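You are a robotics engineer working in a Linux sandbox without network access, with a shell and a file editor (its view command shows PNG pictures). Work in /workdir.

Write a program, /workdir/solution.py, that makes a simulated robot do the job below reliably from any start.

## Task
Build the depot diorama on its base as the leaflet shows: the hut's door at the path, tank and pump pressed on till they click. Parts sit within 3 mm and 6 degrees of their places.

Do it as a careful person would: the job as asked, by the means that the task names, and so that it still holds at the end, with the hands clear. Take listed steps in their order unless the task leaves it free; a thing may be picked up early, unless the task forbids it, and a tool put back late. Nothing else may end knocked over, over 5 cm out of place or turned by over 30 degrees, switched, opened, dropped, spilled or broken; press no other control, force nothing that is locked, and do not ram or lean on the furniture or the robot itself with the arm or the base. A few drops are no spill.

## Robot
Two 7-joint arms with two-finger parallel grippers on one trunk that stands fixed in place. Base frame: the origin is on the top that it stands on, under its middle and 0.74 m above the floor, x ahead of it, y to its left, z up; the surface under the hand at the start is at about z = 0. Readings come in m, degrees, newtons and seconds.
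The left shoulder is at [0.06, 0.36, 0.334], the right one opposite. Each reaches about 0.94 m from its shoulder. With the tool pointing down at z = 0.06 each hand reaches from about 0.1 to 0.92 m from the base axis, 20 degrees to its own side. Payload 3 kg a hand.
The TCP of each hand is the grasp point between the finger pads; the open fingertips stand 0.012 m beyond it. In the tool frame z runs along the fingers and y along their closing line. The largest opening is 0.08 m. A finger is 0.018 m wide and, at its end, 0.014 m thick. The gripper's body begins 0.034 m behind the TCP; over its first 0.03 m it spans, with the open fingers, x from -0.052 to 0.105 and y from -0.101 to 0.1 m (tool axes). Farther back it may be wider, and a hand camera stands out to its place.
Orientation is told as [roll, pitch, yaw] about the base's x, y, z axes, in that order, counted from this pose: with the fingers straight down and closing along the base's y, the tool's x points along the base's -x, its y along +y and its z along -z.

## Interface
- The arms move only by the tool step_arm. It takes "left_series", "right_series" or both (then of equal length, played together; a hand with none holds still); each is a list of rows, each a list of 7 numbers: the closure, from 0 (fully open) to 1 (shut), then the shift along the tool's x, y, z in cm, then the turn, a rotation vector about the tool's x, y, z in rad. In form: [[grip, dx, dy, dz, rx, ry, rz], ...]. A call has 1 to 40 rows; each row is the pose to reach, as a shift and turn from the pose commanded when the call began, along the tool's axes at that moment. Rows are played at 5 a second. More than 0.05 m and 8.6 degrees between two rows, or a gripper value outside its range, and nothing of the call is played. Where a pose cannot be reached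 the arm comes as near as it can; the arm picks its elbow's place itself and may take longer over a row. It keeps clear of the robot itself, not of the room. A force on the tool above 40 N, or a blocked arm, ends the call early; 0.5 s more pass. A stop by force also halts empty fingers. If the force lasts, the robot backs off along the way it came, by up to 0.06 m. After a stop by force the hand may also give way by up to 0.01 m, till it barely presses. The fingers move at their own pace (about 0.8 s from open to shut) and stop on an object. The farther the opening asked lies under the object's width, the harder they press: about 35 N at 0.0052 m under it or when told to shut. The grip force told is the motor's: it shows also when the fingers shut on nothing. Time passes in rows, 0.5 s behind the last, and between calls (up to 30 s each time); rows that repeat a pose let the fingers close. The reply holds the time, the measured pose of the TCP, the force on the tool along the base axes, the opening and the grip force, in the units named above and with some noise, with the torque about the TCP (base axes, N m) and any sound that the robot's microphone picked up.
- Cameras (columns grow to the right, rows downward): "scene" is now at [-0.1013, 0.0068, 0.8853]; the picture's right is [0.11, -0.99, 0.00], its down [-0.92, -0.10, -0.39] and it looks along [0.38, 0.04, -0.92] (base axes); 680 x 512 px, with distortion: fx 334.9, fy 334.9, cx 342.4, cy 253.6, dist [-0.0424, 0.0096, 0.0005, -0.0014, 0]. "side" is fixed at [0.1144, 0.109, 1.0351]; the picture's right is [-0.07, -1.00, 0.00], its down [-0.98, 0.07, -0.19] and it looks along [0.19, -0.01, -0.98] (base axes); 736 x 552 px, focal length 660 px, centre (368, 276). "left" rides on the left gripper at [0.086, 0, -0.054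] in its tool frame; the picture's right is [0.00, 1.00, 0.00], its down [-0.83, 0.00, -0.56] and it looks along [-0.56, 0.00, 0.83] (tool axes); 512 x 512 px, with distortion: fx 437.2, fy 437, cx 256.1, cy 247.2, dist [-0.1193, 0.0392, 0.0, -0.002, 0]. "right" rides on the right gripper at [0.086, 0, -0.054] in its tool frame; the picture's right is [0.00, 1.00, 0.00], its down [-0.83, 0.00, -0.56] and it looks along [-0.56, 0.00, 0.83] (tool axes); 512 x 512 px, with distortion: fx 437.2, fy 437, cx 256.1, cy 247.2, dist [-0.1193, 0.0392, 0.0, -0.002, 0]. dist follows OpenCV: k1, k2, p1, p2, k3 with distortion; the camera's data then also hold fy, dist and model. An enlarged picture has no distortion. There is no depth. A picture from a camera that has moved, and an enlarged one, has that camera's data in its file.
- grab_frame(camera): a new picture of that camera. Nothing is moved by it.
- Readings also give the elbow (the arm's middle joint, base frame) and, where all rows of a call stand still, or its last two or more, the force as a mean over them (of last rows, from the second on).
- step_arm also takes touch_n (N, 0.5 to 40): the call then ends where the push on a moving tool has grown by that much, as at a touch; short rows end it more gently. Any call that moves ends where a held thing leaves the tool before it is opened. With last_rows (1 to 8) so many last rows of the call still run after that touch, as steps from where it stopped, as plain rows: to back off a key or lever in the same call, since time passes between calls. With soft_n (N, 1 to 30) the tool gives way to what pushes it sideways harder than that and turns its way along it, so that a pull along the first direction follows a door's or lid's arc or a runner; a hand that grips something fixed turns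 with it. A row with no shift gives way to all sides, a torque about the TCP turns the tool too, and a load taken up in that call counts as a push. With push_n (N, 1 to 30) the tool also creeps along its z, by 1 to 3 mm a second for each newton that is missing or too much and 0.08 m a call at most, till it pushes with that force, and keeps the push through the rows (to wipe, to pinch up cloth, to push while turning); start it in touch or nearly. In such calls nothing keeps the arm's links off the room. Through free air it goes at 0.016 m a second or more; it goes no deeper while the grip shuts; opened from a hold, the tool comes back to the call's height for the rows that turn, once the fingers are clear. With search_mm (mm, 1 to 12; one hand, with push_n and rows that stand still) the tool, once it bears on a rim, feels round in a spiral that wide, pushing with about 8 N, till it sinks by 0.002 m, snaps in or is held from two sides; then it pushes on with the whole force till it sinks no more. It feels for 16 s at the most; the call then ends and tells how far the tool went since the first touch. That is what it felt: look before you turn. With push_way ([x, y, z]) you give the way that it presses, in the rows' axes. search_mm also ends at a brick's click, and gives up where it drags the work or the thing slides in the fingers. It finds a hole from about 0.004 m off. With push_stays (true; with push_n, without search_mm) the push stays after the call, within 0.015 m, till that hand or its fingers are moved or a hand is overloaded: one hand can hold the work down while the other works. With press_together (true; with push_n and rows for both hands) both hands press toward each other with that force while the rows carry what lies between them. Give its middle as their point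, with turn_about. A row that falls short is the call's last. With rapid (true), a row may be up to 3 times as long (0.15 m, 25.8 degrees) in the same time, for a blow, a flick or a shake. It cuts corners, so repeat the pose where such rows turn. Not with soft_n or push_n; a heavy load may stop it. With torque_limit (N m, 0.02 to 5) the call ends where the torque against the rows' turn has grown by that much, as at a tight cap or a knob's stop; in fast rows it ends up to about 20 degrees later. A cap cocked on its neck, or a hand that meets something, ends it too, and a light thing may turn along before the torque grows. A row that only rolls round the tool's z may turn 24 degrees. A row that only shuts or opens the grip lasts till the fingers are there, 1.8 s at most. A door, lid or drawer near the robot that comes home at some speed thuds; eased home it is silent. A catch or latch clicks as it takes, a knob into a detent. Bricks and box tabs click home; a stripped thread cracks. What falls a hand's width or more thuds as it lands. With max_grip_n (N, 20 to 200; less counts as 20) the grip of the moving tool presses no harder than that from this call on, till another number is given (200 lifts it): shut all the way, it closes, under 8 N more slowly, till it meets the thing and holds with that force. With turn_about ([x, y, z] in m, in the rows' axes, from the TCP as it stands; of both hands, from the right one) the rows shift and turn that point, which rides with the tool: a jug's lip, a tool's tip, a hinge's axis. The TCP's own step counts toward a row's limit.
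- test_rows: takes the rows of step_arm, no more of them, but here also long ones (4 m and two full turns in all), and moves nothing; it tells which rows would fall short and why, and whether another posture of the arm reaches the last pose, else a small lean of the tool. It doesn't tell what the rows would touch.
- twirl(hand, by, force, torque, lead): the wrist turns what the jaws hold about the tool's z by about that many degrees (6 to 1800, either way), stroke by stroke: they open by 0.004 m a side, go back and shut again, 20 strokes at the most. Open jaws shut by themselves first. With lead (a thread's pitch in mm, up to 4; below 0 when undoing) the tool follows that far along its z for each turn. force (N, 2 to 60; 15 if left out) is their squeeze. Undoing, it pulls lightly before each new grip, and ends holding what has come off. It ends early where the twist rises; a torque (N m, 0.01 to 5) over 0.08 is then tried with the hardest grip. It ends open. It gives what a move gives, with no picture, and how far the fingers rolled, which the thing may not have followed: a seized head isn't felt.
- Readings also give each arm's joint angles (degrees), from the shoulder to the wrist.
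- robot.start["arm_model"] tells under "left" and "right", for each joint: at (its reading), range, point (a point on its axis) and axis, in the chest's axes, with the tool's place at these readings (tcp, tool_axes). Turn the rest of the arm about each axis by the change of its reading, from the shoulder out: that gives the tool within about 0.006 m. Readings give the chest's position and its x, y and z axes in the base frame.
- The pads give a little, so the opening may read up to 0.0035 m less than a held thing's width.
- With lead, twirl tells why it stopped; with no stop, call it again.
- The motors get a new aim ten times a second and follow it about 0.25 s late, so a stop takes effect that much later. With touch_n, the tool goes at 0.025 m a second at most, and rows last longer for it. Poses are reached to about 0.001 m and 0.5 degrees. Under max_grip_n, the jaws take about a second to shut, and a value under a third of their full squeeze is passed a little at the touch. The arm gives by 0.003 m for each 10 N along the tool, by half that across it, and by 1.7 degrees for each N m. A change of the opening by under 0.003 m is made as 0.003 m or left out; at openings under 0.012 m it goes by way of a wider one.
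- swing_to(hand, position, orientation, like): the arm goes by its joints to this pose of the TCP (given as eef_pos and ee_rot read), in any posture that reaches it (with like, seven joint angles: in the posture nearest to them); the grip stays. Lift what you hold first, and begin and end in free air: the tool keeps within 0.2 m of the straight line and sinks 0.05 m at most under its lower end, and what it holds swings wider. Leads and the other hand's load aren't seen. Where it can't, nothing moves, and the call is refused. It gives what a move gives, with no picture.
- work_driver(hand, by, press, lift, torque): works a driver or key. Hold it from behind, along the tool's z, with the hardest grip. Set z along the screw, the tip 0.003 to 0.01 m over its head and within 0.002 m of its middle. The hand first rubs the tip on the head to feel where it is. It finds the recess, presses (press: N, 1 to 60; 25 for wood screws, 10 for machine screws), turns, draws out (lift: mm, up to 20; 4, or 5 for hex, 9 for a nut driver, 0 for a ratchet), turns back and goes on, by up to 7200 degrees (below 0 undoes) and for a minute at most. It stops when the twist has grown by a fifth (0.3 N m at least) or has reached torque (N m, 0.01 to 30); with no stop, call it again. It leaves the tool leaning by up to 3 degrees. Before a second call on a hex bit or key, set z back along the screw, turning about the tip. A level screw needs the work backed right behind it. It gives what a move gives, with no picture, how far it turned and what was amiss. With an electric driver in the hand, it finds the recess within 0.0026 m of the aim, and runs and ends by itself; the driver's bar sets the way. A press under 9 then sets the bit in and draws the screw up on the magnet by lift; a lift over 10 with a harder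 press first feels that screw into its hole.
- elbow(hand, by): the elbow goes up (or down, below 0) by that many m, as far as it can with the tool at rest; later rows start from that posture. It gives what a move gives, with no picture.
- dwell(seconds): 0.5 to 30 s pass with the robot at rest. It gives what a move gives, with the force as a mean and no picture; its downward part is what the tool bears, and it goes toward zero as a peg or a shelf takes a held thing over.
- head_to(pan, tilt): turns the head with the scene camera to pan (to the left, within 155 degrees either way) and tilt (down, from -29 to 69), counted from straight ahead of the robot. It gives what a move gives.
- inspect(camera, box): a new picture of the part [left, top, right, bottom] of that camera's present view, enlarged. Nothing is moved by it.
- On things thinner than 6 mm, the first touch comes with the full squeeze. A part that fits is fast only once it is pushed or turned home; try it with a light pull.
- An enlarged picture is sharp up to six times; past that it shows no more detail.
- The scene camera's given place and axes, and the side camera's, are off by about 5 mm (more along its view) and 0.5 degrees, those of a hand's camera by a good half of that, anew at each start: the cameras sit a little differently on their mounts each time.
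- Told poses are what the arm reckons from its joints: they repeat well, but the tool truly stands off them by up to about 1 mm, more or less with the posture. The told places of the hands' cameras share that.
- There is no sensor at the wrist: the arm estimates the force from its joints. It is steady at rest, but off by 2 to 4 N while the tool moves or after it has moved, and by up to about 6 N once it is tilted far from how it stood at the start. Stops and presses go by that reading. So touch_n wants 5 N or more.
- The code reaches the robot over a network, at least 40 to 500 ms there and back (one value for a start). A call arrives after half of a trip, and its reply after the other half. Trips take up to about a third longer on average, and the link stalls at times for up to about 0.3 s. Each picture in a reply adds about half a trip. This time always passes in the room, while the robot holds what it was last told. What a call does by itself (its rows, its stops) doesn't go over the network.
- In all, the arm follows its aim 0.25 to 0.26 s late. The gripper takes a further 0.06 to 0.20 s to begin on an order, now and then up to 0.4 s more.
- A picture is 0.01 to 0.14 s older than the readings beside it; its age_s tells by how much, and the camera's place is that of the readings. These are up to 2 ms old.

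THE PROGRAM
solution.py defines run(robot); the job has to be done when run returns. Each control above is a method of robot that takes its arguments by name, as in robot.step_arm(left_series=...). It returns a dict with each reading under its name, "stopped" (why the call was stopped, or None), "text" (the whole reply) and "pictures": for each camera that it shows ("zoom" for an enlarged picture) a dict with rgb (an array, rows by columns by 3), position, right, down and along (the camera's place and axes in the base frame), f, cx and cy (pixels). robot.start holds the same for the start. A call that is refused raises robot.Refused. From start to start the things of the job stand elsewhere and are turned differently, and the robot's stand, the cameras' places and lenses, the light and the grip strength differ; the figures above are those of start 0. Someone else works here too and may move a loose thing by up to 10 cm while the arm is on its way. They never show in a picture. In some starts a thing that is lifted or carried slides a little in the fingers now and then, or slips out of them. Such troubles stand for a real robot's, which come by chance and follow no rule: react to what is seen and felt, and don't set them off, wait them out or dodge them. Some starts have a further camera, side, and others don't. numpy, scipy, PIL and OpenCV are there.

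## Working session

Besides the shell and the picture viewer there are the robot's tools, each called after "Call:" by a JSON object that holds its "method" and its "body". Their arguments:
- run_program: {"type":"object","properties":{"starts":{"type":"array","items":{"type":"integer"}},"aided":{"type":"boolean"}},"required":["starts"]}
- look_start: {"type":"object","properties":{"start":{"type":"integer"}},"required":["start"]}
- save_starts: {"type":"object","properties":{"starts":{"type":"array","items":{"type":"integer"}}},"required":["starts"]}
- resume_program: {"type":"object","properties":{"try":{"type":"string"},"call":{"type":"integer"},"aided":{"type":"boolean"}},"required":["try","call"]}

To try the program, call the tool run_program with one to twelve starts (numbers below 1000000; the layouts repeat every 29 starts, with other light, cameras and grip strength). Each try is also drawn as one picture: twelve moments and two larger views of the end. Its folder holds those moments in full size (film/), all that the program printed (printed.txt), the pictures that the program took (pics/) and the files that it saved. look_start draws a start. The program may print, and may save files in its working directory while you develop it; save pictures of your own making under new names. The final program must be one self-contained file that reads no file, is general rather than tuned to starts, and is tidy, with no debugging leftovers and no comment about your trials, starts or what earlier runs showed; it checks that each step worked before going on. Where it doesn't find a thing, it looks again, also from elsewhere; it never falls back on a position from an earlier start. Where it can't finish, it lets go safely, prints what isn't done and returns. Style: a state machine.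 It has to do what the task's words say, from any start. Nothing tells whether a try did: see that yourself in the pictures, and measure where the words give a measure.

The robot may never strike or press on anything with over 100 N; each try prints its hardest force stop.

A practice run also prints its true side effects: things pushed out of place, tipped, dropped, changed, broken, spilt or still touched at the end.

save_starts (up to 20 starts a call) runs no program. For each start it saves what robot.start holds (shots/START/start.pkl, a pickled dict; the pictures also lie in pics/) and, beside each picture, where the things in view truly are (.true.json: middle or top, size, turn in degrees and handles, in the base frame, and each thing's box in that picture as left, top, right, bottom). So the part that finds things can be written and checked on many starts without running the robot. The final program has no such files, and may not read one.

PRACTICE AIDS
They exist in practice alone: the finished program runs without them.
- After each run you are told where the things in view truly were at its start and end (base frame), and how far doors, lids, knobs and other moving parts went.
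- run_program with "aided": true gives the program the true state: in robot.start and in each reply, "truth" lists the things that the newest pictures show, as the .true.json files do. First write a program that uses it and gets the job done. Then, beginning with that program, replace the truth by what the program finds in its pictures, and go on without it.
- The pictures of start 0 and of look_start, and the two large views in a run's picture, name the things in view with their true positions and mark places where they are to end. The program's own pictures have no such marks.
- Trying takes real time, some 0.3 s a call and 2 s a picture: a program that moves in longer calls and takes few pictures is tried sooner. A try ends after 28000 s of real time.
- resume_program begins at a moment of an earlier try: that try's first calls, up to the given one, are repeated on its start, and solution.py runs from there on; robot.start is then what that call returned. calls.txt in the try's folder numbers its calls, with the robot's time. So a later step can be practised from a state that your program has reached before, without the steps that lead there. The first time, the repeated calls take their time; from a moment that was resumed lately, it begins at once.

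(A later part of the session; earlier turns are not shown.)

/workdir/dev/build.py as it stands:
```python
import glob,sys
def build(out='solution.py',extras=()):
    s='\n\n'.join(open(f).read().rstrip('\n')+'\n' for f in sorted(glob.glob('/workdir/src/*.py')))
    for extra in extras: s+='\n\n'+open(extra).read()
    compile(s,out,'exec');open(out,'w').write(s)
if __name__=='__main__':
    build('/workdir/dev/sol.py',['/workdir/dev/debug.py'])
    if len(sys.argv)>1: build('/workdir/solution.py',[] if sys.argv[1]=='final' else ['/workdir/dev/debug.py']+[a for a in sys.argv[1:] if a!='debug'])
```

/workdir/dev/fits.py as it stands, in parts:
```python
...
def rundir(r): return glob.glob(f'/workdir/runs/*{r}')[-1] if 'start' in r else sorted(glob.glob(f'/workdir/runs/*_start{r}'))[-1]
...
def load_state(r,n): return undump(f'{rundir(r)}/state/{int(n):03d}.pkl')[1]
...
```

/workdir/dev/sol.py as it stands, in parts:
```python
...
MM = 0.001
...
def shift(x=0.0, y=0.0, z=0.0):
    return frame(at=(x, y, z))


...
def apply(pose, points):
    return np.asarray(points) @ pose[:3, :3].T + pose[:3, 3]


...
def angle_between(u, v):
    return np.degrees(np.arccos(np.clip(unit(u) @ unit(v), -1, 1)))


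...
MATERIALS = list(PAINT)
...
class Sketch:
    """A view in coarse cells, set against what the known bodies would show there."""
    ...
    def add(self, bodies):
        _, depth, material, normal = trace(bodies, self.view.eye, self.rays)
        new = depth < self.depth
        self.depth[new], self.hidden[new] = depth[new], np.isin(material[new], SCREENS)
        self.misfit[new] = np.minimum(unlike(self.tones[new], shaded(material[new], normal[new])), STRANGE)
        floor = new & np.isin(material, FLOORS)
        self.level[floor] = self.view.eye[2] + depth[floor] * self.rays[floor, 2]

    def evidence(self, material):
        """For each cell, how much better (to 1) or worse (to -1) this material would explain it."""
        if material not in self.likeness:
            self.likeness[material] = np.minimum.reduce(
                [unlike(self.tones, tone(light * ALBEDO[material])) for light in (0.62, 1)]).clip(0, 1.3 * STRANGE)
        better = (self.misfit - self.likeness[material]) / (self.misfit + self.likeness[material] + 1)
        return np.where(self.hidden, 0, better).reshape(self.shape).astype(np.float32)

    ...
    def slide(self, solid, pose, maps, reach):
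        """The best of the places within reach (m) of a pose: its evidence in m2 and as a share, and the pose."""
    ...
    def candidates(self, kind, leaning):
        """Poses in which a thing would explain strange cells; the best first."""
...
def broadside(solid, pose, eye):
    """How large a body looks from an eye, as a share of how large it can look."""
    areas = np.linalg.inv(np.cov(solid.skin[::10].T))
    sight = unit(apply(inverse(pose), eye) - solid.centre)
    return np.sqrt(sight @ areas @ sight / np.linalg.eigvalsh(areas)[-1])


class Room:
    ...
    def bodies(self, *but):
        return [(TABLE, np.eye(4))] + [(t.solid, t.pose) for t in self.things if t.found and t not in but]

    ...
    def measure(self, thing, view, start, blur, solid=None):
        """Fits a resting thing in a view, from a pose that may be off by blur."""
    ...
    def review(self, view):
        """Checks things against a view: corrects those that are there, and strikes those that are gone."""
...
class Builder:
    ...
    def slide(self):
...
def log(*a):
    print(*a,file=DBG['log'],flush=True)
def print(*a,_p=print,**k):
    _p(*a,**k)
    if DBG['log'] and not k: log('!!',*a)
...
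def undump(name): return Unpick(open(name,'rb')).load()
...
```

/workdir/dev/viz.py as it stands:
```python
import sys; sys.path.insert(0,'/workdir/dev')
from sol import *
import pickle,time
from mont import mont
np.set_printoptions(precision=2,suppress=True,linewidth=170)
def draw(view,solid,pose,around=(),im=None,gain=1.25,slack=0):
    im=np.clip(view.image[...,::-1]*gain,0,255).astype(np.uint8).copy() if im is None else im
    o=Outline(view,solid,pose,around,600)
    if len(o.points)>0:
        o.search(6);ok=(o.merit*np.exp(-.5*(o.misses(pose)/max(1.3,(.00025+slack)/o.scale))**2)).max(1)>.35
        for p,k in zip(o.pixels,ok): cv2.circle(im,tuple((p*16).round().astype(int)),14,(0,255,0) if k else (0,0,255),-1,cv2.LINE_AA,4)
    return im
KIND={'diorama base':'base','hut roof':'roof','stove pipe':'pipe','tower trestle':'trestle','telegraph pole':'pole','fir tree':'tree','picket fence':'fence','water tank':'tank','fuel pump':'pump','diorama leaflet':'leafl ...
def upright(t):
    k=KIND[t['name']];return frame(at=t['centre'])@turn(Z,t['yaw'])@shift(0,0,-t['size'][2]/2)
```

```bash
cd /workdir; cat src/h_space.py src/j_steps.py
```

```text
# --------------------------------------------------- free space and the ways

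PARK = {hand: np.radians([out, -25, 0, -110, 0, 55, 0]) for hand, out in zip(HANDS, (20, -20))}
AT_EASE = np.radians([0, 10, 0, -120, 0, 130, 0])
JOINT_EFFORT = np.array([1, 1, 0.8, 0.8, 0.5, 0.5, 0.3])
CRUISE_HEIGHT, CRUISE_GAP, LOW_TOLL = 0.17, 0.022, 250
BACK_OFF, LIFT, CARRY_HEIGHT = 0.06, 0.035, 0.31
FINGER_BALLS = 4
DICE = np.random.default_rng(0)


class Obstacles:
    """Points on all that stands on the table, and on what may stand at the wall beside the kit."""

    def __init__(self, room, but=(), more=()):
        things = [t for t in room.things if t.local is not None and not t.held]
        centres = np.array([t.centre for t in things if t.kind not in FIXTURES] + [np.zeros(3)])
        to_kit = cKDTree(centres[:, :2])
        self.wall = room.wall()
        bank = lattice((-1.2, -0.225), (1.6, 0.01), 0.025).reshape(-1, 2)
        bank = apply(self.wall, np.c_[bank, np.minimum(1.9 * (bank[:, 1] + 0.235), 0.27)])
        bank = bank[to_kit.query(bank[:, :2])[0] > 0.2]
        heaps = room.heaps[to_kit.query(room.heaps[:, :2])[0] > 0.06]
        for thing in things:
            if thing.kind in FIXTURES:
                bank, heaps = bank[~thing.covers(bank)], heaps[~thing.covers(heaps)]
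        skins = np.vstack([apply(t.pose, t.solid.skin[(t.solid.skin[:, 2] > 0.011) | (t.kind not in FIXTURES)])
                           for t in things if t not in but] + [MAST.skin, room.stands, *more])
        self.points = np.vstack([skins, bank, heaps])
        self.tree = cKDTree(self.points, 32, compact_nodes=False, balanced_tree=False)

    def to_wall(self, points):
        """How far points are before the wall, allowing for its heading to be a little off."""
        local = apply(inverse(self.wall), points)
        return -local[..., 1] - 0.04 * np.abs(local[..., 0])

    def distance(self, points):
        nearest = self.tree.query(points, distance_upper_bound=0.12)[0]
        return np.minimum.reduce([nearest, points[..., 2] - BOARD_TOP * MM, self.to_wall(points)])

    def near(self, point, radius):
        return self.points[cdist([point], self.points)[0] < radius]


def load_balls(opening, solid=None, pose=None):
    """Centres, in the tool's frame, of small balls that cover the fingers and what they hold."""
    centres = [(0, side * (opening / 2 + y), z) for side in (-1, 1) for y, z in ((0.007, 0.002), (0.018, -0.02))]
    if solid is None:
        return np.array(centres)
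    sparse = solid.skin[np.unique(np.round(solid.skin / 0.022), axis=0, return_index=True)[1]]
    return np.vstack([centres, apply(pose, sparse)])


class Space:
    """Where one arm can go, with the other in a given posture."""

    def __init__(self, rig, hand, obstacles, rival_posture):
        self.arm, self.obstacles = rig.arms[hand], obstacles
        rival = rig.arms[other(hand)]
        self.rival = rival.balls(rival.frames(rival_posture))[0]

    def gaps(self, postures, load=None):
        """For each posture, the arm's least gap and its lowest point. The hand counts only with a load."""
        frames = self.arm.frames(postures)
        balls = self.arm.balls(frames)
        counted = (BALL_LINK >= 2) & (~HAND_BALLS | (load is not None))
        centres, sizes, own = balls[:, counted], BALL_SIZE[counted], 1.5 * own_room(balls)
        if load is not None:
            held = np.einsum('nij,kj->nki', frames[:, -1, :3, :3], load) + frames[:, -1, None, :3, 3]
            centres, sizes = np.concatenate([centres, held], 1), np.r_[sizes, np.full(len(load), 0.011)]
            trunk = BALL_LINK <= 3
            apart = np.linalg.norm(held[:, :, None] - balls[:, None, trunk], axis=-1) - BALL_SIZE[trunk]
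            own = np.minimum(own, apart.min((1, 2)))
        to_rival = (cdist(centres.reshape(-1, 3), self.rival) - BALL_SIZE).min(1).reshape(len(centres), -1)
        room = np.minimum(self.obstacles.distance(centres), to_rival) - sizes
        return np.minimum(room.min(1), own), (centres[..., 2] - sizes).min(1)

    def postures(self, tool, load=None, least=0.012):
        """The postures that reach a pose with room to spare, and their costs; the easiest first."""
        postures = self.arm.solve(tool)
        if not len(postures):
            return postures, np.zeros(0)
        gaps = self.gaps(postures, load)[0]
        costs = (((postures - AT_EASE) ** 2) @ [0.05, 0.1, 0.3, 0.1, 0.2, 0.1, 0.02]
                 + 4 * np.maximum(0.3 - self.arm.spare(postures), 0) + 40 * np.maximum(0.04 - gaps, 0)
                 + 3 * np.maximum(postures[:, 3] + 0.9, 0))
        order = [i for i in np.argsort(costs) if gaps[i] > least]
        return postures[order], costs[order]

    def ways_out(self, posture):
        """Postures on the way up from one, straight and slanting away from the arm's stand."""
        tool = self.arm.tool(posture)
        away, found = unit((tool[:3, 3] - self.arm.shoulder) * [1, 1, 0]), []
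        for way in (Z, unit(Z + away), unit(Z - away / 2), unit(Z / 4 + away)):
            passed = [posture]
            for far in (0.05, 0.1, 0.16):
                passed = self.arm.follow(passed[-1], [shift(*way * (far - less)) @ tool for less in (0.025, 0)])
                if passed is None:
                    break
                found.append(passed[-1])
        return found

    def toll(self, a, b, load, least):
        """What a swing costs beside its length: nothing if it is high and clear, infinity if it is barred.

        Near its two ends, it may be as tight as least allows.
        """
        postures = np.linspace(a, b, int(np.abs(b - a) @ JOINT_EFFORT / 0.07) + 3)
        rising = np.arange(len(postures)) * MM
        least = np.minimum(np.minimum(least[0] + rising, least[1] + rising[::-1]), CRUISE_GAP)
        if np.any(self.gaps(postures[2::5], load)[0] < least[2::5]):
            return np.inf
        gaps, lowest = self.gaps(postures, load)
        if np.any(gaps < least):
            return np.inf
        sideways = np.linalg.norm(np.diff(self.track(postures), axis=0), axis=1)
        low = LOW_TOLL * sideways @ np.maximum(CRUISE_HEIGHT - lowest[1:], 0)
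        lofty = (len(load) > FINGER_BALLS) * np.maximum(self.arm.frames(postures)[:, -1, 2, 3] - CARRY_HEIGHT, 0).sum()
        # With the upper arm upright, the first and third joints share an axis and can't be steered apart.
        rolled = np.abs(b - a)[[0, 2]].min() * np.maximum(1 - np.abs(postures[:, 1]) / 0.2, 0).mean()
        return low + lofty + 4 * rolled + 10 * np.maximum(1.5 * CRUISE_GAP - gaps, 0).sum()

    def track(self, postures):
        """Coordinates in which a step is as long as the hand's sideways sweep."""
        tools = self.arm.frames(postures)[:, -1]
        return np.c_[tools[:, :2, 3], 0.05 * tools[:, :2, 1]]

    def estimates(self, nodes, load):
        """The lengths of the swings between postures, and the tolls that their ends let expect."""
        track, low = self.track(nodes), CRUISE_HEIGHT - self.gaps(nodes, load)[1]
        under = np.mean([np.maximum(share * low + (1 - share) * low[:, None], 0) for share in np.arange(0.05, 1, 0.1)], 0)
        return cdist(nodes * JOINT_EFFORT, nodes * JOINT_EFFORT) + 0.5, LOW_TOLL * cdist(track, track) * under

    def wriggle(self, posture, load):
        """Postures that lead from a tight one, by small steps, to more room."""
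        found = [posture]
        for _ in range(8):
            steps = DICE.normal(0, 0.07, (60, 7)) / JOINT_EFFORT
            tries = np.clip(found[-1] + steps, self.arm.low + 0.05, self.arm.high - 0.05)
            gaps, lowest = self.gaps(tries, load)
            halfway = self.gaps((tries + found[-1]) / 2, load)[0]
            found.append(tries[np.argmax(np.minimum(gaps, 0.05) + np.minimum(halfway, 0.03) + 0.2 * np.minimum(lowest, CRUISE_HEIGHT))])
        return found[1:]

    def route(self, start, goal, load, jitter=0.0):
        """Postures through which the arm can swing from start to goal, or None."""
        nodes = np.array([start, goal])
        tightest, vias = self.gaps(nodes, load)[0].min(), self.ways_out(start) + self.ways_out(goal)
        for end in (start, goal):
            place = self.arm.tool(end)[:3, 3] - self.arm.shoulder
            vias += [np.r_[np.arctan2(place[1], place[0]), np.radians(bend), end[6]]
                     for bend in ((-10, 0, -125, 0, 115), (-30, 0, -135, 0, 105))]
            vias += [end + np.radians([0, -lift, 0, stretch, 0, 0, 0]) for lift, stretch in ((12, 0), (25, 0), (8, 12), (15, 25))]
        tolls, vias = {}, DICE.normal(vias, jitter)
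        for spread in (0.2, 0.3, 0.5, 0.7, 0.4):
            vias = np.clip(vias, self.arm.low + 0.05, self.arm.high - 0.05)
            nodes = np.vstack([nodes, vias[self.gaps(vias, load)[0] > min(CRUISE_GAP, tightest)]])
            least = np.minimum(self.gaps(nodes, load)[0] - 3 * MM, CRUISE_GAP)
            lengths, expected = self.estimates(nodes, load)
            for _ in range(150):
                costs = lengths + 1.2 * expected + 0.3 + 0.002 * len(tolls) * lengths ** 2
                for (i, j), toll in tolls.items():
                    costs[i, j] = costs[j, i] = lengths[i, j] + toll
                before, path = dijkstra(costs, indices=1, return_predecessors=True)[1], [0]
                if before[0] < 0:
                    break
                while path[-1] != 1:
                    path.append(before[path[-1]])
                fresh = [(i, j) for i, j in map(sorted, zip(path, path[1:])) if (i, j) not in tolls]
                if not fresh:
                    return nodes[path]
                for i, j in fresh:
                    tolls[i, j] = self.toll(nodes[i], nodes[j], load, least[[i, j]])
            vias = np.vstack([self.wriggle(start, load), self.wriggle(goal, load),
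                              DICE.choice(nodes, (30, 2)).mean(1) + DICE.normal(0, spread, (30, 7))])
        return None

    def legs(self, a, b, longest=1.0):
        """A swing cut into legs on which the tool keeps near a straight line."""
        middle = (a + b) / 2
        places = self.arm.frames([a, middle, b])[:, -1, :3, 3]
        if np.linalg.norm(places[1] - places[::2].mean(0)) < 0.04 and (np.abs(b - a) * np.maximum(JOINT_EFFORT, 0.45)).max() < longest:
            return [b]
        return self.legs(a, middle, longest) + self.legs(middle, b, longest)
# ------------------------------------------------------- the leaflet's steps

class Step:
    """A part's seat on its support (mm, degrees), how deep it goes in (mm), and the parts that it needs there."""

    def __init__(self, kind, place, depth, yaw=0, support='base', needs=(), clicks=False):
        self.kind, self.depth, self.clicks = kind, depth * MM, clicks
        self.support, self.needs = support, (support, *needs)
        self.seat = shift(*np.multiply(place, MM)) @ turn(Z, yaw)

    def misfit(self, pose):
        """How far a pose on the support is off the seat: sideways (m), upward (m) and in degrees."""
        there, centre = inverse(self.seat) @ pose, SOLIDS[self.kind].centre
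        way = apply(there, centre) - centre
        turns = [gap(there, copy)[1] for copy in symmetries(self.kind, 360)] if FOLDS[self.kind] else [angle_between(there[:3, 2], Z)]
        return np.linalg.norm(way[:2]), way[2], min(turns)


STEPS = (Step('window wall', (HUT[0], HUT[1] + 34, GROUND), 44),
         Step('end wall', (HUT[0] - 50, HUT[1], GROUND), 44, yaw=90),
         Step('end wall', (HUT[0] + 50, HUT[1], GROUND), 44, yaw=90),
         Step('door wall', (HUT[0], HUT[1] - 34, GROUND), 44),
         Step('roof', (*HUT, 73.2), 7, needs=WALLS),
         Step('pipe', (0, 0, 34.2), 13.8, support='roof'),
         Step('trestle', (*TOWER, 10), 14),
         Step('tank', (0, 0, 84), 11, support='trestle', clicks=True),
         Step('pump', (*PUMP_PIN, GROUND), 11, clicks=True),
         Step('tree', (*TREE_HOLE, 10), 14),
         Step('pole', (*POLE_SOCKET, 10), 14),
         Step('fence', (*FENCE_SEATS[0], 10), 14),
         Step('fence', (*FENCE_SEATS[1], 10), 14))
MOST_SLIDE, MOST_TWIST = 0.038, 20


def base_margins(room, pose):
    """How far the base in a pose would be from what is fixed round it, and from the loose parts."""
    things = [t for t in room.things[1:] if t.found and not t.rides(room.base)]
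    fixed = [room.stands, room.heaps, MAST.skin] + [apply(t.pose, t.solid.skin) for t in things if t.kind in FIXTURES]
    loose = [MAST.skin] + [apply(t.pose, t.solid.outer) for t in things if t.kind not in FIXTURES]
    beyond = [np.abs(apply(inverse(pose), np.vstack(points))) - room.base.solid.high for points in (fixed, loose)]
    return np.array([b.max(1).min() for b in beyond])


def handier_base(rig, room, first):
    """A pose near its first to which the base has to be slid lest a later step find no room; or None."""
    def cost(pose, step):
        later = room.imagined(pose, STEPS[:STEPS.index(step)])
        planner = Planner(rig, later, later.loose(step.kind), step, [])
        move = planner.part.found and planner.best_move(planner.part.pose, planner.seats(), 2 * FAIR_COST)
        return move.cost ** 2 if move else MOST_COST ** 2

    now = room.base.pose
    costs = {step: cost(now, step) for step in STEPS if step.kind in WALLS + ('pole', 'fence')}
    if max(costs.values()) < (1.5 * FAIR_COST) ** 2:
        return None
    best, bound = None, 0.7 * sum(costs.values())
    least = np.minimum(base_margins(room, now) - 2 * MM, (0.008, 0.04))
    ways = np.vstack([np.zeros(3), unit(lathe([(1, 0)], sides=12)) * MOST_SLIDE])
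    for way, yaw in itertools.product(ways, np.linspace(-MOST_TWIST, MOST_TWIST, 5)):
        pose, total = shift(*way) @ first @ turn(Z, yaw), 0
        if all(np.all(base_margins(room, blend(now, pose, share)) > least) for share in (1, 0.7, 0.35)):
            for step in sorted(costs, key=costs.get, reverse=True):
                total += cost(pose, step) if total < bound else 0
            if total < bound:
                best, bound = pose, total
    return best


def walk(room, goal):
    """Poses through which the base gets to a goal. It turns only while it slides, so it goes to and fro on the way."""
    poses = [room.base.pose]
    for share in np.linspace(0, 1, int(gap(poses[0], goal)[1] / 1.2) + 1)[1:]:
        middle = blend(poses[0], goal, share)
        least = min(base_margins(room, middle).min(), 5 * MM)
        beside = [shift(*way) @ middle for way in lathe([(8 * MM, 0)], sides=8)]
        free = [pose for pose in beside if base_margins(room, pose).min() > least]
        poses.append(max(free + [middle], key=lambda pose: gap(pose, poses[-1])[0]))
    return poses[1:] + [goal]
```

```bash
cd /workdir; cat dev/debug.py dev/dropper.py dev/t_lean.py dev/sh.sh; sed -n 1,40p dev/fits.py
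```

```text
# ---- practice-only layer
import pickle,time,os,sys,traceback
np.set_printoptions(precision=2,suppress=True,linewidth=200)
DBG=dict(n=0,calls=0,log=None,b=None)
def log(*a):
    print(*a,file=DBG['log'],flush=True)
def print(*a,_p=print,**k):
    _p(*a,**k)
    if DBG['log'] and not k: log('!!',*a)
def show(P):
    return f"{(P[:3,3]*1000).round(2)} rpy{Rotation.from_matrix(P[:3,:3]).as_euler('xyz',degrees=True).round(2)}"
def twist(P):
    v=to_twist(P);return f"{(v[:3]*1000).round(2)}mm {np.degrees(v[3:]).round(2)}deg"
NAMES={id(s):k for k,s in list(LOOKS.items())+list(SOLIDS.items())}
def solid_of(k): return SOLIDS[k]
def step_of(i): return STEPS[i]
_red=Solid.__reduce_ex__
Solid.__reduce_ex__=lambda s,p:(solid_of,(NAMES[id(s)],)) if id(s) in NAMES else (Solid,(s.pieces,s.spacing/MM))
Step.__reduce_ex__=lambda s,p:(step_of,(STEPS.index(s),))
class Pick(pickle.Pickler):
    def persistent_id(self,o):
        if o is DBG['b'].rig.robot: return 'robot'
        if callable(o) and globals().get(getattr(o,'__name__',''))is o and getattr(o,'__module__',None)==Solid.__module__: return o.__name__
class Unpick(pickle.Unpickler):
    def persistent_load(self,k): return DBG.get('robot') if k=='robot' else globals()[k]
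def dump(o,name): Pick(open(name,'wb')).dump(o)
def undump(name): return Unpick(open(name,'rb')).load()
View.__getstate__=lambda v:{**v.__dict__,'image':None,'rgb':cv2.imencode('.png',v.rgb)[1]}
def _set(v,d): v.__dict__.update(d);v.rgb=cv2.imdecode(v.rgb,1);v.balance(d.get('used',np.ones(3)))
View.__setstate__=_set
_bal=View.balance
def bal(v,g): v.used=g;_bal(v,g)
View.balance=bal
_fit=fit_pose
def fit_pose(solid,start,views,around,reach,prior,anchor=None,**k):
    f=_fit(solid,start,views,around,reach,prior,anchor,**k);who=sys._getframe(1).f_code.co_name
    if who=='measure': who=sys._getframe(2).f_code.co_name
    if DBG['log'] and (who!='search' or f.quality>.5):
        d=offset_from(f.pose,start,solid.centre)
        log(f"    fit#{len(DBG['fits'])} {who} {NAMES.get(id(solid),'fingers')} q={f.quality:.2f} n={f.points} d={(d[:3]*1000).round(2)} {np.degrees(d[3:]).round(2)}")
        DBG['fits'].append(dict(solid=solid,start=start,views=views,eyes=[v.pose for v in views],around=around,reach=reach,prior=prior,anchor=anchor,k=k,pose=f.pose))
    return f
_call=Rig.call
def call(self,control,**a):
    DBG['calls']+=1
    try: r=_call(self,control,**a)
    except Trouble as t: log('  REFUSED',control,t,np.round(a.get('like',0)),self.readings.get(a.get('hand','')+'_joint angles'));raise
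    h=a.get('hand') or ('left' if 'left_series' in a else 'right' if 'right_series' in a else None)
    extra={k:v for k,v in r.items() if not k.startswith(('left_','right_','chest','head','left joints','right joints','taken','stopped in')) and k not in('clock','text','pictures','truth','stopped')}
    o={k:v for k,v in a.items() if k not in('left_series','right_series','position','orientation','like','hand','push_way')}
    s=f"  {DBG['calls']} {control} {o if o else ''}"
    if h:
        s+=f" {h[0]} {(self.tool(h)[:3,3]*1000).round(2)} F{self.force(h).round(1)} o{self.opening(h)*1000:.1f}"
        if 'like' in a: s+=f" dq{np.abs(np.subtract(a['like'],r[h+'_joint angles'])).max():.0f}"
        else: s+=f" rows{len(a[h+'_series'])} T{np.array(r[h+'_torque']).round(2)}"
    log(s,(r.get('stopped') or '').split('; the commanded')[0].replace('the force on the tool changed by as much as was asked','touch'),extra or '');return r
Rig.call=call
_adv=Builder.advance
def advance(self):
    n=DBG['n']=DBG['n']+1;DBG['fits']=[];dump((DBG['calls'],self),f'state/{n:03d}.pkl')
    log(f"[{n}] {self.state.name} {self.part.kind if self.part else ''} call={DBG['calls']} t={self.rig.readings['clock']:.0f} cpu={time.process_time():.0f}")
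    was=self.state;held=self.in_hand if was in(State.WITNESS,State.VERIFY) else None
    try: s=_adv(self)
    finally:
        if DBG['fits']: dump(DBG['fits'],f'state/{n:03d}_fits.pkl')
    m=self.move
    if was in(State.PLAN,State.CARRY) and m: log(f"    move {m.purpose} {m.hand} cost {m.cost:.1f} lean {angle_between(m.take.tool[:3,2],-Z):.0f}/{angle_between(m.leave.tool[:3,2],-Z):.0f} w{m.grip.width*1000:.1f} open{m.take.opening*1000:.0f} grip {show(m.grip.pose)}")
    if was in(State.RELEASE,State.CHECK) and self.part.local is not None: log('    on seat',twist(inverse(self.support.pose@self.step.seat)@self.part.pose),(np.array(self.step.misfit(inverse(self.support.pose)@self.part.pose))*[1000,1000,1]).round(1),self.felt_home)
    if was in(State.WITNESS,State.VERIFY) and self.crew.loads[self.hand]: log('    witness',twist(self.in_hand@inverse(held)),'foot',((self.in_hand-held)[:3,3]*1000).round(1))
    if was is State.INSERT: log(f'    shortfall {self.shortfall()*1000:.1f}')
    return s
Builder.advance=advance
def start(robot,resume=None):
    os.makedirs('state',exist_ok=True);DBG['log']=open('log.txt','w');DBG['robot']=robot
    if resume:
        DBG['calls'],b=undump(resume);b.rig.readings.update({k:v for k,v in robot.start.items() if k!='pictures'})
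    else: b=Builder(robot)
    DBG['b']=b;return b
def run(robot):
    b=start(robot)
    try: b.run()
    except Exception: log(traceback.format_exc());print(traceback.format_exc()[-600:])
# ---- practice-only: lets parts fall once, to exercise the recovery
DROP=dict(done=set(),legs=None,rng=None,want=None,p=0.6)
DELAYS=(0,1.5)
_comb=Crew.comb
Crew.comb=lambda s,t: itertools.islice(_comb(s,t),5)
_swing=Rig.swing
def swing(self,hand,posture):
    b=DBG['b']
    if DROP['rng'] is None: DROP['rng']=np.random.default_rng()
    rng=DROP['rng']
    if b.state is State.CARRY and b.crew.loads[hand] and b.step not in DROP['done']:
        if DROP['legs'] is None:
            DROP['legs']=rng.choice([0,0,1,1,2]) if rng.random()<DROP['p'] else 99
        if DROP['legs']==99: DROP['done'].add(b.step);DROP['legs']=None
        elif DROP['legs']==0:
            DROP['done'].add(b.step);DROP['legs']=None
            way=apply(inverse(self.tool(hand)),self.arms[hand].tool(posture)[:3,3]);n=max(int(np.linalg.norm(way)/.045)+1,3);k=rng.integers(1,n)
            c=max(1-(self.opening(hand)+.025)/.08,0)
            self.call('step_arm',**{hand+'_series':[[1.0 if i<k else c,*(way*100*(i+1)/n).tolist(),0,0,0] for i in range(min(k+2,n))]})
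            self.set_jaws(hand,.08*(1-c),0);DROP['want']=b.part.kind
            raise Trouble('DROPPED '+b.part.kind)
        else: DROP['legs']-=1
    return _swing(self,hand,posture)
Rig.swing=swing
_call2=Rig.call
def call2(self,control,**a):
    r=_call2(self,control,**a)
    T=r.get('truth');self.readings.pop('truth',None)
    if DROP['want'] and T:
        T=T if isinstance(T,list) else [t for v in T.values() for t in (v['things'] if isinstance(v,dict) else v if isinstance(v,list) else [])]
        ts=[t for t in T if DROP['want'] in t['name']]
        if ts: log('    TRUTH',[(t['centre'],t['yaw'],t.get('tilt'),t.get('foot_top_z')) for t in ts]);DROP['want']=None
    return r
Rig.call=call2
_scan=Crew.scan
def scan(self,name,points=None):
    b=DBG['b'];lost=b.state is State.LOCATE and not b.part.seen and name in HANDS
    v=_scan(self,name,points)
    if lost: dump(v,f"state/{DBG['n']:03d}_view{DBG['calls']}.pkl")
    return v
Crew.scan=scan
"""python3 t_lean.py START:n : searches the lost part in the views saved by the dropper"""
from fits import *
ims=[]
for a in sys.argv[1:]:
    s,n=a.split(':')
    for f in sorted(glob.glob(f'{rundir(s)}/state/{int(n):03d}_view*.pkl')):
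        b=load_state(s,n);v=undump(f);room=b.room;part=b.wanted
        for t in room.things:
            if t.haunt is not None and t.haunt.shape==(3,): t.haunt=shift(*t.haunt)
        room.review(v);fits=[];m=room.measure
        room.measure=lambda *a,**k:(fits.append(m(*a,**k)),fits[-1])[1]
        t0=time.time();room.search(v,[part],True);best=max(fits,key=lambda f:f.quality,default=None)
        print(a,f[-8:-4],part.seen,f'{time.time()-t0:.0f}s',best and (round(best.quality,2),apply(best.pose,part.solid.centre).round(3),round(angle_between(best.pose[:3,2],Z))))
        if best and best.quality>.3: ims.append(draw(v,part.solid,best.pose,room.bodies(part)))
mont(ims[:8],'/tmp/o.png',4,330)
python3 /workdir/dev/lg.py "$1" | grep "${2:-.}" | sed 's/there is no clear way for the/noway/g; s/the [a-z ]* sits badly in the fingers./badly/g;s/there is no room at the [a-z ]*\./noroom/g; s/no grip on the [a-z ]* has room./nogrip/g; s/the [a-z ]* is not where it was seen./notthere/g; s/the [a-z ]* is nowhere to be seen./nowhere/g; s/the [a-z ]* has been moved./moved/g; s/the base is not where it was./nobase/g; s/the fingers did not //g' | cut -c1-${W:-620}
"""python3 dev/fits.py RUN n:k[:view] ... -> /tmp/o.png overlays of logged fits"""
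from viz import *
import glob
def rundir(r): return glob.glob(f'/workdir/runs/*{r}')[-1] if 'start' in r else sorted(glob.glob(f'/workdir/runs/*_start{r}'))[-1]
def load_fit(r,n,k):
    f=undump(f'{rundir(r)}/state/{int(n):03d}_fits.pkl')[int(k)]
    for v,e in zip(f['views'],f['eyes']): v.camera.correction=inverse(v.told)@e
    return f
def load_state(r,n): return undump(f'{rundir(r)}/state/{int(n):03d}.pkl')[1]
if __name__=='__main__':
    ims=[];r=sys.argv[1]
    for a in sys.argv[2:]:
        if ':' not in a: r=a;continue
        n,k,*v=a.split(':');f=load_fit(r,n,k);ims.append(draw(f['views'][int(v[0]) if v else 0],f['solid'],f['pose'],f['around'],slack=f['k'].get('slack',0)))
    mont(ims,'/tmp/o.png',min(len(ims),3 if len(ims)!=4 else 4),380 if len(ims)==4 else 500)
```

```bash
cd /workdir; sed -n '/^class Fit/,$p' src/c_vision.py; grep -n "^LIES" -A6 src/b_shapes.py; grep -n "^FOLDS" -A3 src/b_shapes.py; grep -n "def distance" -A8 src/b_shapes.py; grep -n "^GROUND\|^BOARD_TOP\|GROUND," src/b_shapes.py | head -3; ls runs/021_start*/state/*view*.pkl | sed 's/runs.021_start//; s/.state.//; s/_view.*//' | uniq -c | tr -s ' \n' ' '
```

```text
class Fit:
    """A pose found in pictures. Its information matrix is for shifts, and turns about the body's centre."""

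    def __init__(self, pose, quality=0.0, information=None, points=0):
        self.pose, self.quality, self.points = pose, quality, points
        self.information = np.zeros((6, 6)) if information is None else information

    def beats(self, rival, caution=1.0):
        """Whether it is better than another fit by more than chance would make it."""
        return self.quality > rival.quality + caution * (0.03 + 0.9 / np.sqrt(self.points + 1))


def leeway(sideways, up, tilt, spin):
    """The information matrix of a pose known to so many mm and degrees."""
    return np.diag(1 / np.r_[np.array([sideways, sideways, up]) * MM, np.radians([tilt, tilt, spin])] ** 2)


def offset_from(pose, start, centre):
    return np.r_[apply(pose, centre) - apply(start, centre),
                 cv2.Rodrigues(pose[:3, :3] @ start[:3, :3].T)[0].ravel()]


def nudged(pose, change, centre):
    return shift(*change[:3]) @ about(apply(pose, centre), from_twist(np.r_[0, 0, 0, change[3:]])) @ pose


def fit_pose(solid, start, views, around, reach, prior, anchor=None, count=300, slack=0.0):
    """Moves a body from start till its edges lie on those of the views; its outline may swell a little.

    reach is how far off it may be (m); prior is what is known of its pose beside the views, about
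    anchor; slack is how truly the model renders its outline (m).
    """
    pose, anchor, swelling = start, start if anchor is None else anchor, 0.0
    for span in (reach, reach / 3, 0):
        outlines = [o for o in (Outline(v, solid, pose, around, count) for v in views) if len(o.points) > 4]
        if not outlines:
            return Fit(start)
        known = np.pad(prior, (0, 1))
        known[6, 6] = (0.05 * MM + 0.3 * slack + 0.2 * outlines[0].scale) ** -2
        for o in outlines:
            o.search(int(np.clip(max(span, 2 * slack) / o.scale + 3, 4, 90)))
        for width in np.geomspace(0.6, 0.04, 9):
            information, pull, matched = np.zeros((7, 7)), np.zeros(7), 0.0
            for o in outlines:
                sigma = max(0.7, width * span / o.scale, slack / o.scale)
                slopes = o.slopes(pose, apply(pose, solid.centre))
                miss = o.misses(pose) - swelling * slopes[:, 6:]
                like = o.merit * np.exp(-0.5 * (miss / sigma) ** 2)
                total = like.sum(1)
                weight = o.weight * total / (total + 0.2) / sigma ** 2 * min(1, 60 / len(total))
                information += (slopes.T * weight) @ slopes
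                pull += slopes.T @ (weight * (like * miss).sum(1) / (total + 1e-9))
                tight = max(1.3, (0.25 * MM + slack) / o.scale)
                matched += o.weight @ (o.merit * np.exp(-0.5 * (miss / tight) ** 2)).max(1)
            change = np.linalg.solve(information + known, pull - known @ np.r_[offset_from(pose, anchor, solid.centre), swelling])
            pose, swelling = nudged(pose, change[:6], solid.centre), swelling + change[6]
    information -= np.outer(information[6], information[6]) / (information[6, 6] + known[6, 6])
    return Fit(pose, matched / sum(o.weight.sum() for o in outlines), information[:6, :6],
               sum(len(o.points) for o in outlines))
322:LIES = {'pipe': ((Y, 84.3),), 'pump': ((Y, 91.4),), 'trestle': ((Y, 87.5), (Y, 154)),
323-        'tank': ((Y, 88.6), (Y, 161)), 'tree': ((Y, 107), (Y, 68)), 'pole': ((X, 90),), 'fence': ((X, 90),),
324-        'roof': ((X, 126), (Y, 90), (X, 180)), **dict.fromkeys(WALLS, ((X, 90),))}
325-# What a thing is recognised by: a board with its parts, the leaflet by its lowest figures.
326-LOOKS = {**SOLIDS, 'leaflet': Solid(SOLIDS['leaflet'].pieces[2:4] + [('paper', block((-92, 168), (-96, -95), (0, 1)))]),
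327-         **{board: Solid(SOLIDS[board].pieces + [(material, points + (x, y, BOARD_TOP)) for kind, x, y in holders
328-                                                 for material, points in SOLIDS[kind].pieces])
319:FOLDS = {**dict.fromkeys(SOLIDS, 2), **dict.fromkeys(('pipe', 'tank', 'pump', 'tree'), 0), 'trestle': 4,
320-         **dict.fromkeys(FIXTURES, 1)}
321-# The ways in which a thing can lie, beside standing upright.
322-LIES = {'pipe': ((Y, 84.3),), 'pump': ((Y, 91.4),), 'trestle': ((Y, 87.5), (Y, 154)),
114:    def distance(self, points):
115-        """A lower bound of the points' distance from the body; below 0 inside."""
116-        beyond = points @ self.planes[:, :3].T + self.planes[:, 3]
117-        return np.maximum.reduceat(beyond, self.plane_start, axis=1).min(1)
118-
119-    @property
120-    def skin(self):
121-        """Points spread over the surface."""
122-        if self._skin is None:
137:GROUND = 24.0
166:              ('stone', slab(*HUT, 94.2, 62.2, GROUND, paint)),
167:              ('stone', slab(*PUMP_PIN, 36.3, 26.2, GROUND, paint)),
 1 10010 1 10027 1 10043 2 10085 1 10119 1 10156 1 10204 1 10221 1 10247 1 10281 1 10301 1 15021 1 15045 1 15093 1 15119 7 15146 1 15155 7 15178 1 15187 1 15248 1 15266 1 8010 1 8050 1 8148 1 8210 1 8246 1 8248 4 8250 1 8267 1 9010 1 9048 1 9202 1 9253 1 9291 7 9307 7 9331 1 9340 1 9351 4 9353 1 9357 1 9359 2 9361 6 9367 
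```

```bash
cd /workdir; grep -h "TRUTH" runs/021_start9/log.txt | cut -c1-200 | head -12; cat > dev/t_lean.py <<'E'
"""python3 t_lean.py START:n : searches the lost part in the views saved by the dropper"""
from fits import *
import re
def truth(s,n):
    last=None;cur=0
    for l in open(rundir(s)+'/log.txt'):
        m=re.match(r'\[(\d+)\]',l)
        if m: cur=int(m[1])
        if cur>int(n): break
        if 'TRUTH' in l: last=eval(l.split('TRUTH')[1])
    return last
def cases(args):
  for a in args:
    s,n=a.split(':')
    for f in sorted(glob.glob(f'{rundir(s)}/state/{int(n):03d}_view*.pkl')):
        b=load_state(s,n);v=undump(f);room=b.room;part=b.wanted
        for t in room.things:
            if t.haunt is not None and t.haunt.shape==(3,): t.haunt=shift(*t.haunt)
        room.review(v)
        yield a,f[-8:-4],room,part,v,truth(s,n)
if __name__=='__main__':
  ims=[]
  for a,k,room,part,v,T in cases(sys.argv[1:]):
    sk=Sketch(v,room.bodies(),2.5*MM);solid=part.solid
    maps=np.zeros((len(MATERIALS)+1,*np.add(sk.shape,2)),np.float32)
    for m in set(solid.materials): maps[m,1:-1,1:-1]=sk.evidence(m)
    maps[-1]=-maps.max(0)
    print(a,k,T)
    for pose in sk.candidates(part.kind,True):
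        f=room.measure(part,v,pose,5*MM)
        if f.quality>.35: print('   ',f'q{f.quality:.2f} n{f.points} share {sk.slide(solid,pose,maps,0)[1]:.2f}->{sk.slide(solid,f.pose,maps,0)[1]:.2f} area {sk.slide(solid,f.pose,maps,0)[0]*1e6:.0f} br {broadside(solid,f.pose,v.eye):.2f}',apply(f.pose,solid.centre).round(3)*1000,round(angle_between(f.pose[:3,2],Z)))
E
python3 dev/build.py; cd dev; time python3 t_lean.py 9:307 15:146 2>&1 | cut -c1-120
```

```text
    TRUTH [([0.491, 0.144, 0.027], -141.0, 90, [0.024, 0.029])]
    TRUTH [([0.26, 0.307, 0.011], -76.0, 90, [0.008, 0.013]), ([0.411, 0.326, 0.036], -88.0, 0, [0.008, 0.064])]
    TRUTH [([0.436, -0.353, 0.023], 17.0, 87, [-0.009, 0.054])]
    TRUTH [([0.354, -0.237, 0.017], -115.0, 90, [0.004, 0.03])]
    TRUTH [([0.721, -0.29, 0.019], 41.0, 106, [-0.032, 0.069])]
    TRUTH [([0.388, -0.077, 0.014], 4.0, 84, [-0.014, 0.041])]
    TRUTH [([0.315, 0.074, 0.035], -91.0, 0, [0.01, 0.06]), ([0.259, -0.242, 0.019], 22.0, 112, [0.007, 0.032])]
9:307 w700 [([0.388, -0.077, 0.014], 4.0, 84, [-0.014, 0.041])]
    q0.63 n207 share 0.36->0.36 area 417 br 0.35 [385. -68.  32.] 69
    q0.65 n173 share 0.21->0.28 area 321 br 0.33 [383. -64.  40.] 115
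    q0.57 n177 share 0.29->0.23 area 232 br 0.24 [388. -43.  85.] 134
    q0.50 n232 share 0.18->0.14 area 222 br 0.60 [386. -63.  42.] 112
    q0.55 n201 share 0.22->0.23 area 274 br 0.35 [384. -68.  32.] 67
    q0.38 n107 share 0.13->0.13 area 83 br 0.13 [433. 162.  90.] 157
    q0.42 n94 share 0.13->0.14 area 78 br 0.11 [433. 161.  90.] 158
9:307 w708 [([0.388, -0.077, 0.014], 4.0, 84, [-0.014, 0.041])]
    q0.58 n17 share 0.17->0.14 area 77 br 0.10 [470. 153.  85.] 136
    q0.80 n18 share 0.12->0.01 area 5 br 0.11 [464. 152.  85.] 138
    q0.43 n30 share 0.12->-0.08 area -30 br 0.07 [472. 193.  92.] 156
9:307 w709 [([0.388, -0.077, 0.014], 4.0, 84, [-0.014, 0.041])]
    q0.73 n66 share 0.13->0.15 area 69 br 0.09 [ 253. -207.   77.] 163
    q0.73 n70 share 0.12->0.21 area 90 br 0.09 [ 252. -199.   77.] 158
    q0.70 n49 share 0.10->0.02 area 6 br 0.06 [ 247. -215.   77.] 159
9:307 w712 [([0.388, -0.077, 0.014], 4.0, 84, [-0.014, 0.041])]
    q0.44 n88 share 0.13->0.04 area 19 br 0.10 [431. 120.  83.] 143
    q0.63 n107 share 0.18->0.33 area 113 br 0.08 [414. 175.  92.] 158
9:307 w714 [([0.388, -0.077, 0.014], 4.0, 84, [-0.014, 0.041])]
    q0.39 n35 share 0.13->0.10 area 271 br 0.60 [435. 210.  51.] 118
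    q0.61 n27 share 0.11->0.07 area 197 br 0.69 [427. 211.  49.] 121
    q0.41 n180 share 0.20->-0.02 area -32 br 0.55 [359. -52.  60.] 131
    q0.50 n169 share 0.20->0.18 area 166 br 0.26 [358. -57.  53.] 44
    q0.49 n172 share 0.19->0.15 area 174 br 0.31 [365. -53.  58.] 131
9:307 w716 [([0.388, -0.077, 0.014], 4.0, 84, [-0.014, 0.041])]
9:307 w718 [([0.388, -0.077, 0.014], 4.0, 84, [-0.014, 0.041])]
    q0.55 n191 share 0.28->0.19 area 232 br 0.32 [368. -79.  60.] 139
    q0.66 n191 share 0.18->0.11 area 212 br 0.61 [370. -78.  41.] 108
    q0.53 n226 share 0.16->0.13 area 204 br 0.48 [384. -78.  20.] 87
    q0.61 n195 share 0.13->0.11 area 222 br 0.93 [367. -79.  33.] 108
    q0.58 n188 share 0.11->0.14 area 224 br 0.48 [362. -79.  57.] 135
    q0.41 n43 share 0.10->0.02 area 35 br 0.54 [ 349. -345.   61.] 130
15:146 w357 [([0.402, -0.04, 0.027], -41.0, 65, [-0.009, 0.063])]
    q0.43 n177 share 0.46->0.41 area 845 br 0.98 [405. -37.  28.] 21
    q0.40 n179 share 0.47->0.44 area 886 br 0.99 [403. -37.  26.] 14
    q0.47 n167 share 0.44->0.39 area 860 br 0.94 [402. -31.  30.] 7
15:146 w365 [([0.402, -0.04, 0.027], -41.0, 65, [-0.009, 0.063])]
15:146 w366 [([0.402, -0.04, 0.027], -41.0, 65, [-0.009, 0.063])]
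15:146 w369 [([0.402, -0.04, 0.027], -41.0, 65, [-0.009, 0.063])]
15:146 w371 [([0.402, -0.04, 0.027], -41.0, 65, [-0.009, 0.063])]
    q0.39 n160 share 0.49->0.41 area 1189 br 0.97 [397. -36.  28.] 10
15:146 w374 [([0.402, -0.04, 0.027], -41.0, 65, [-0.009, 0.063])]
15:146 w376 [([0.402, -0.04, 0.027], -41.0, 65, [-0.009, 0.063])]
    q0.43 n203 share 0.69->0.64 area 1755 br 0.99 [403. -34.  25.] 147
    q0.39 n210 share 0.62->0.63 area 1750 br 0.98 [403. -38.  23.] 147
    q0.36 n274 share 0.65->0.62 area 1764 br 0.96 [402. -31.  26.] 125
    q0.53 n146 share 0.70->0.65 area 1695 br 0.93 [402. -37.  29.] 33
    q0.35 n220 share 0.59->0.61 area 1702 br 0.98 [403. -39.  23.] 144
    q0.51 n150 share 0.68->0.64 area 1680 br 0.93 [402. -37.  29.] 33
real	1m11.832s
user	1m14.586s
sys	0m0.284s
```

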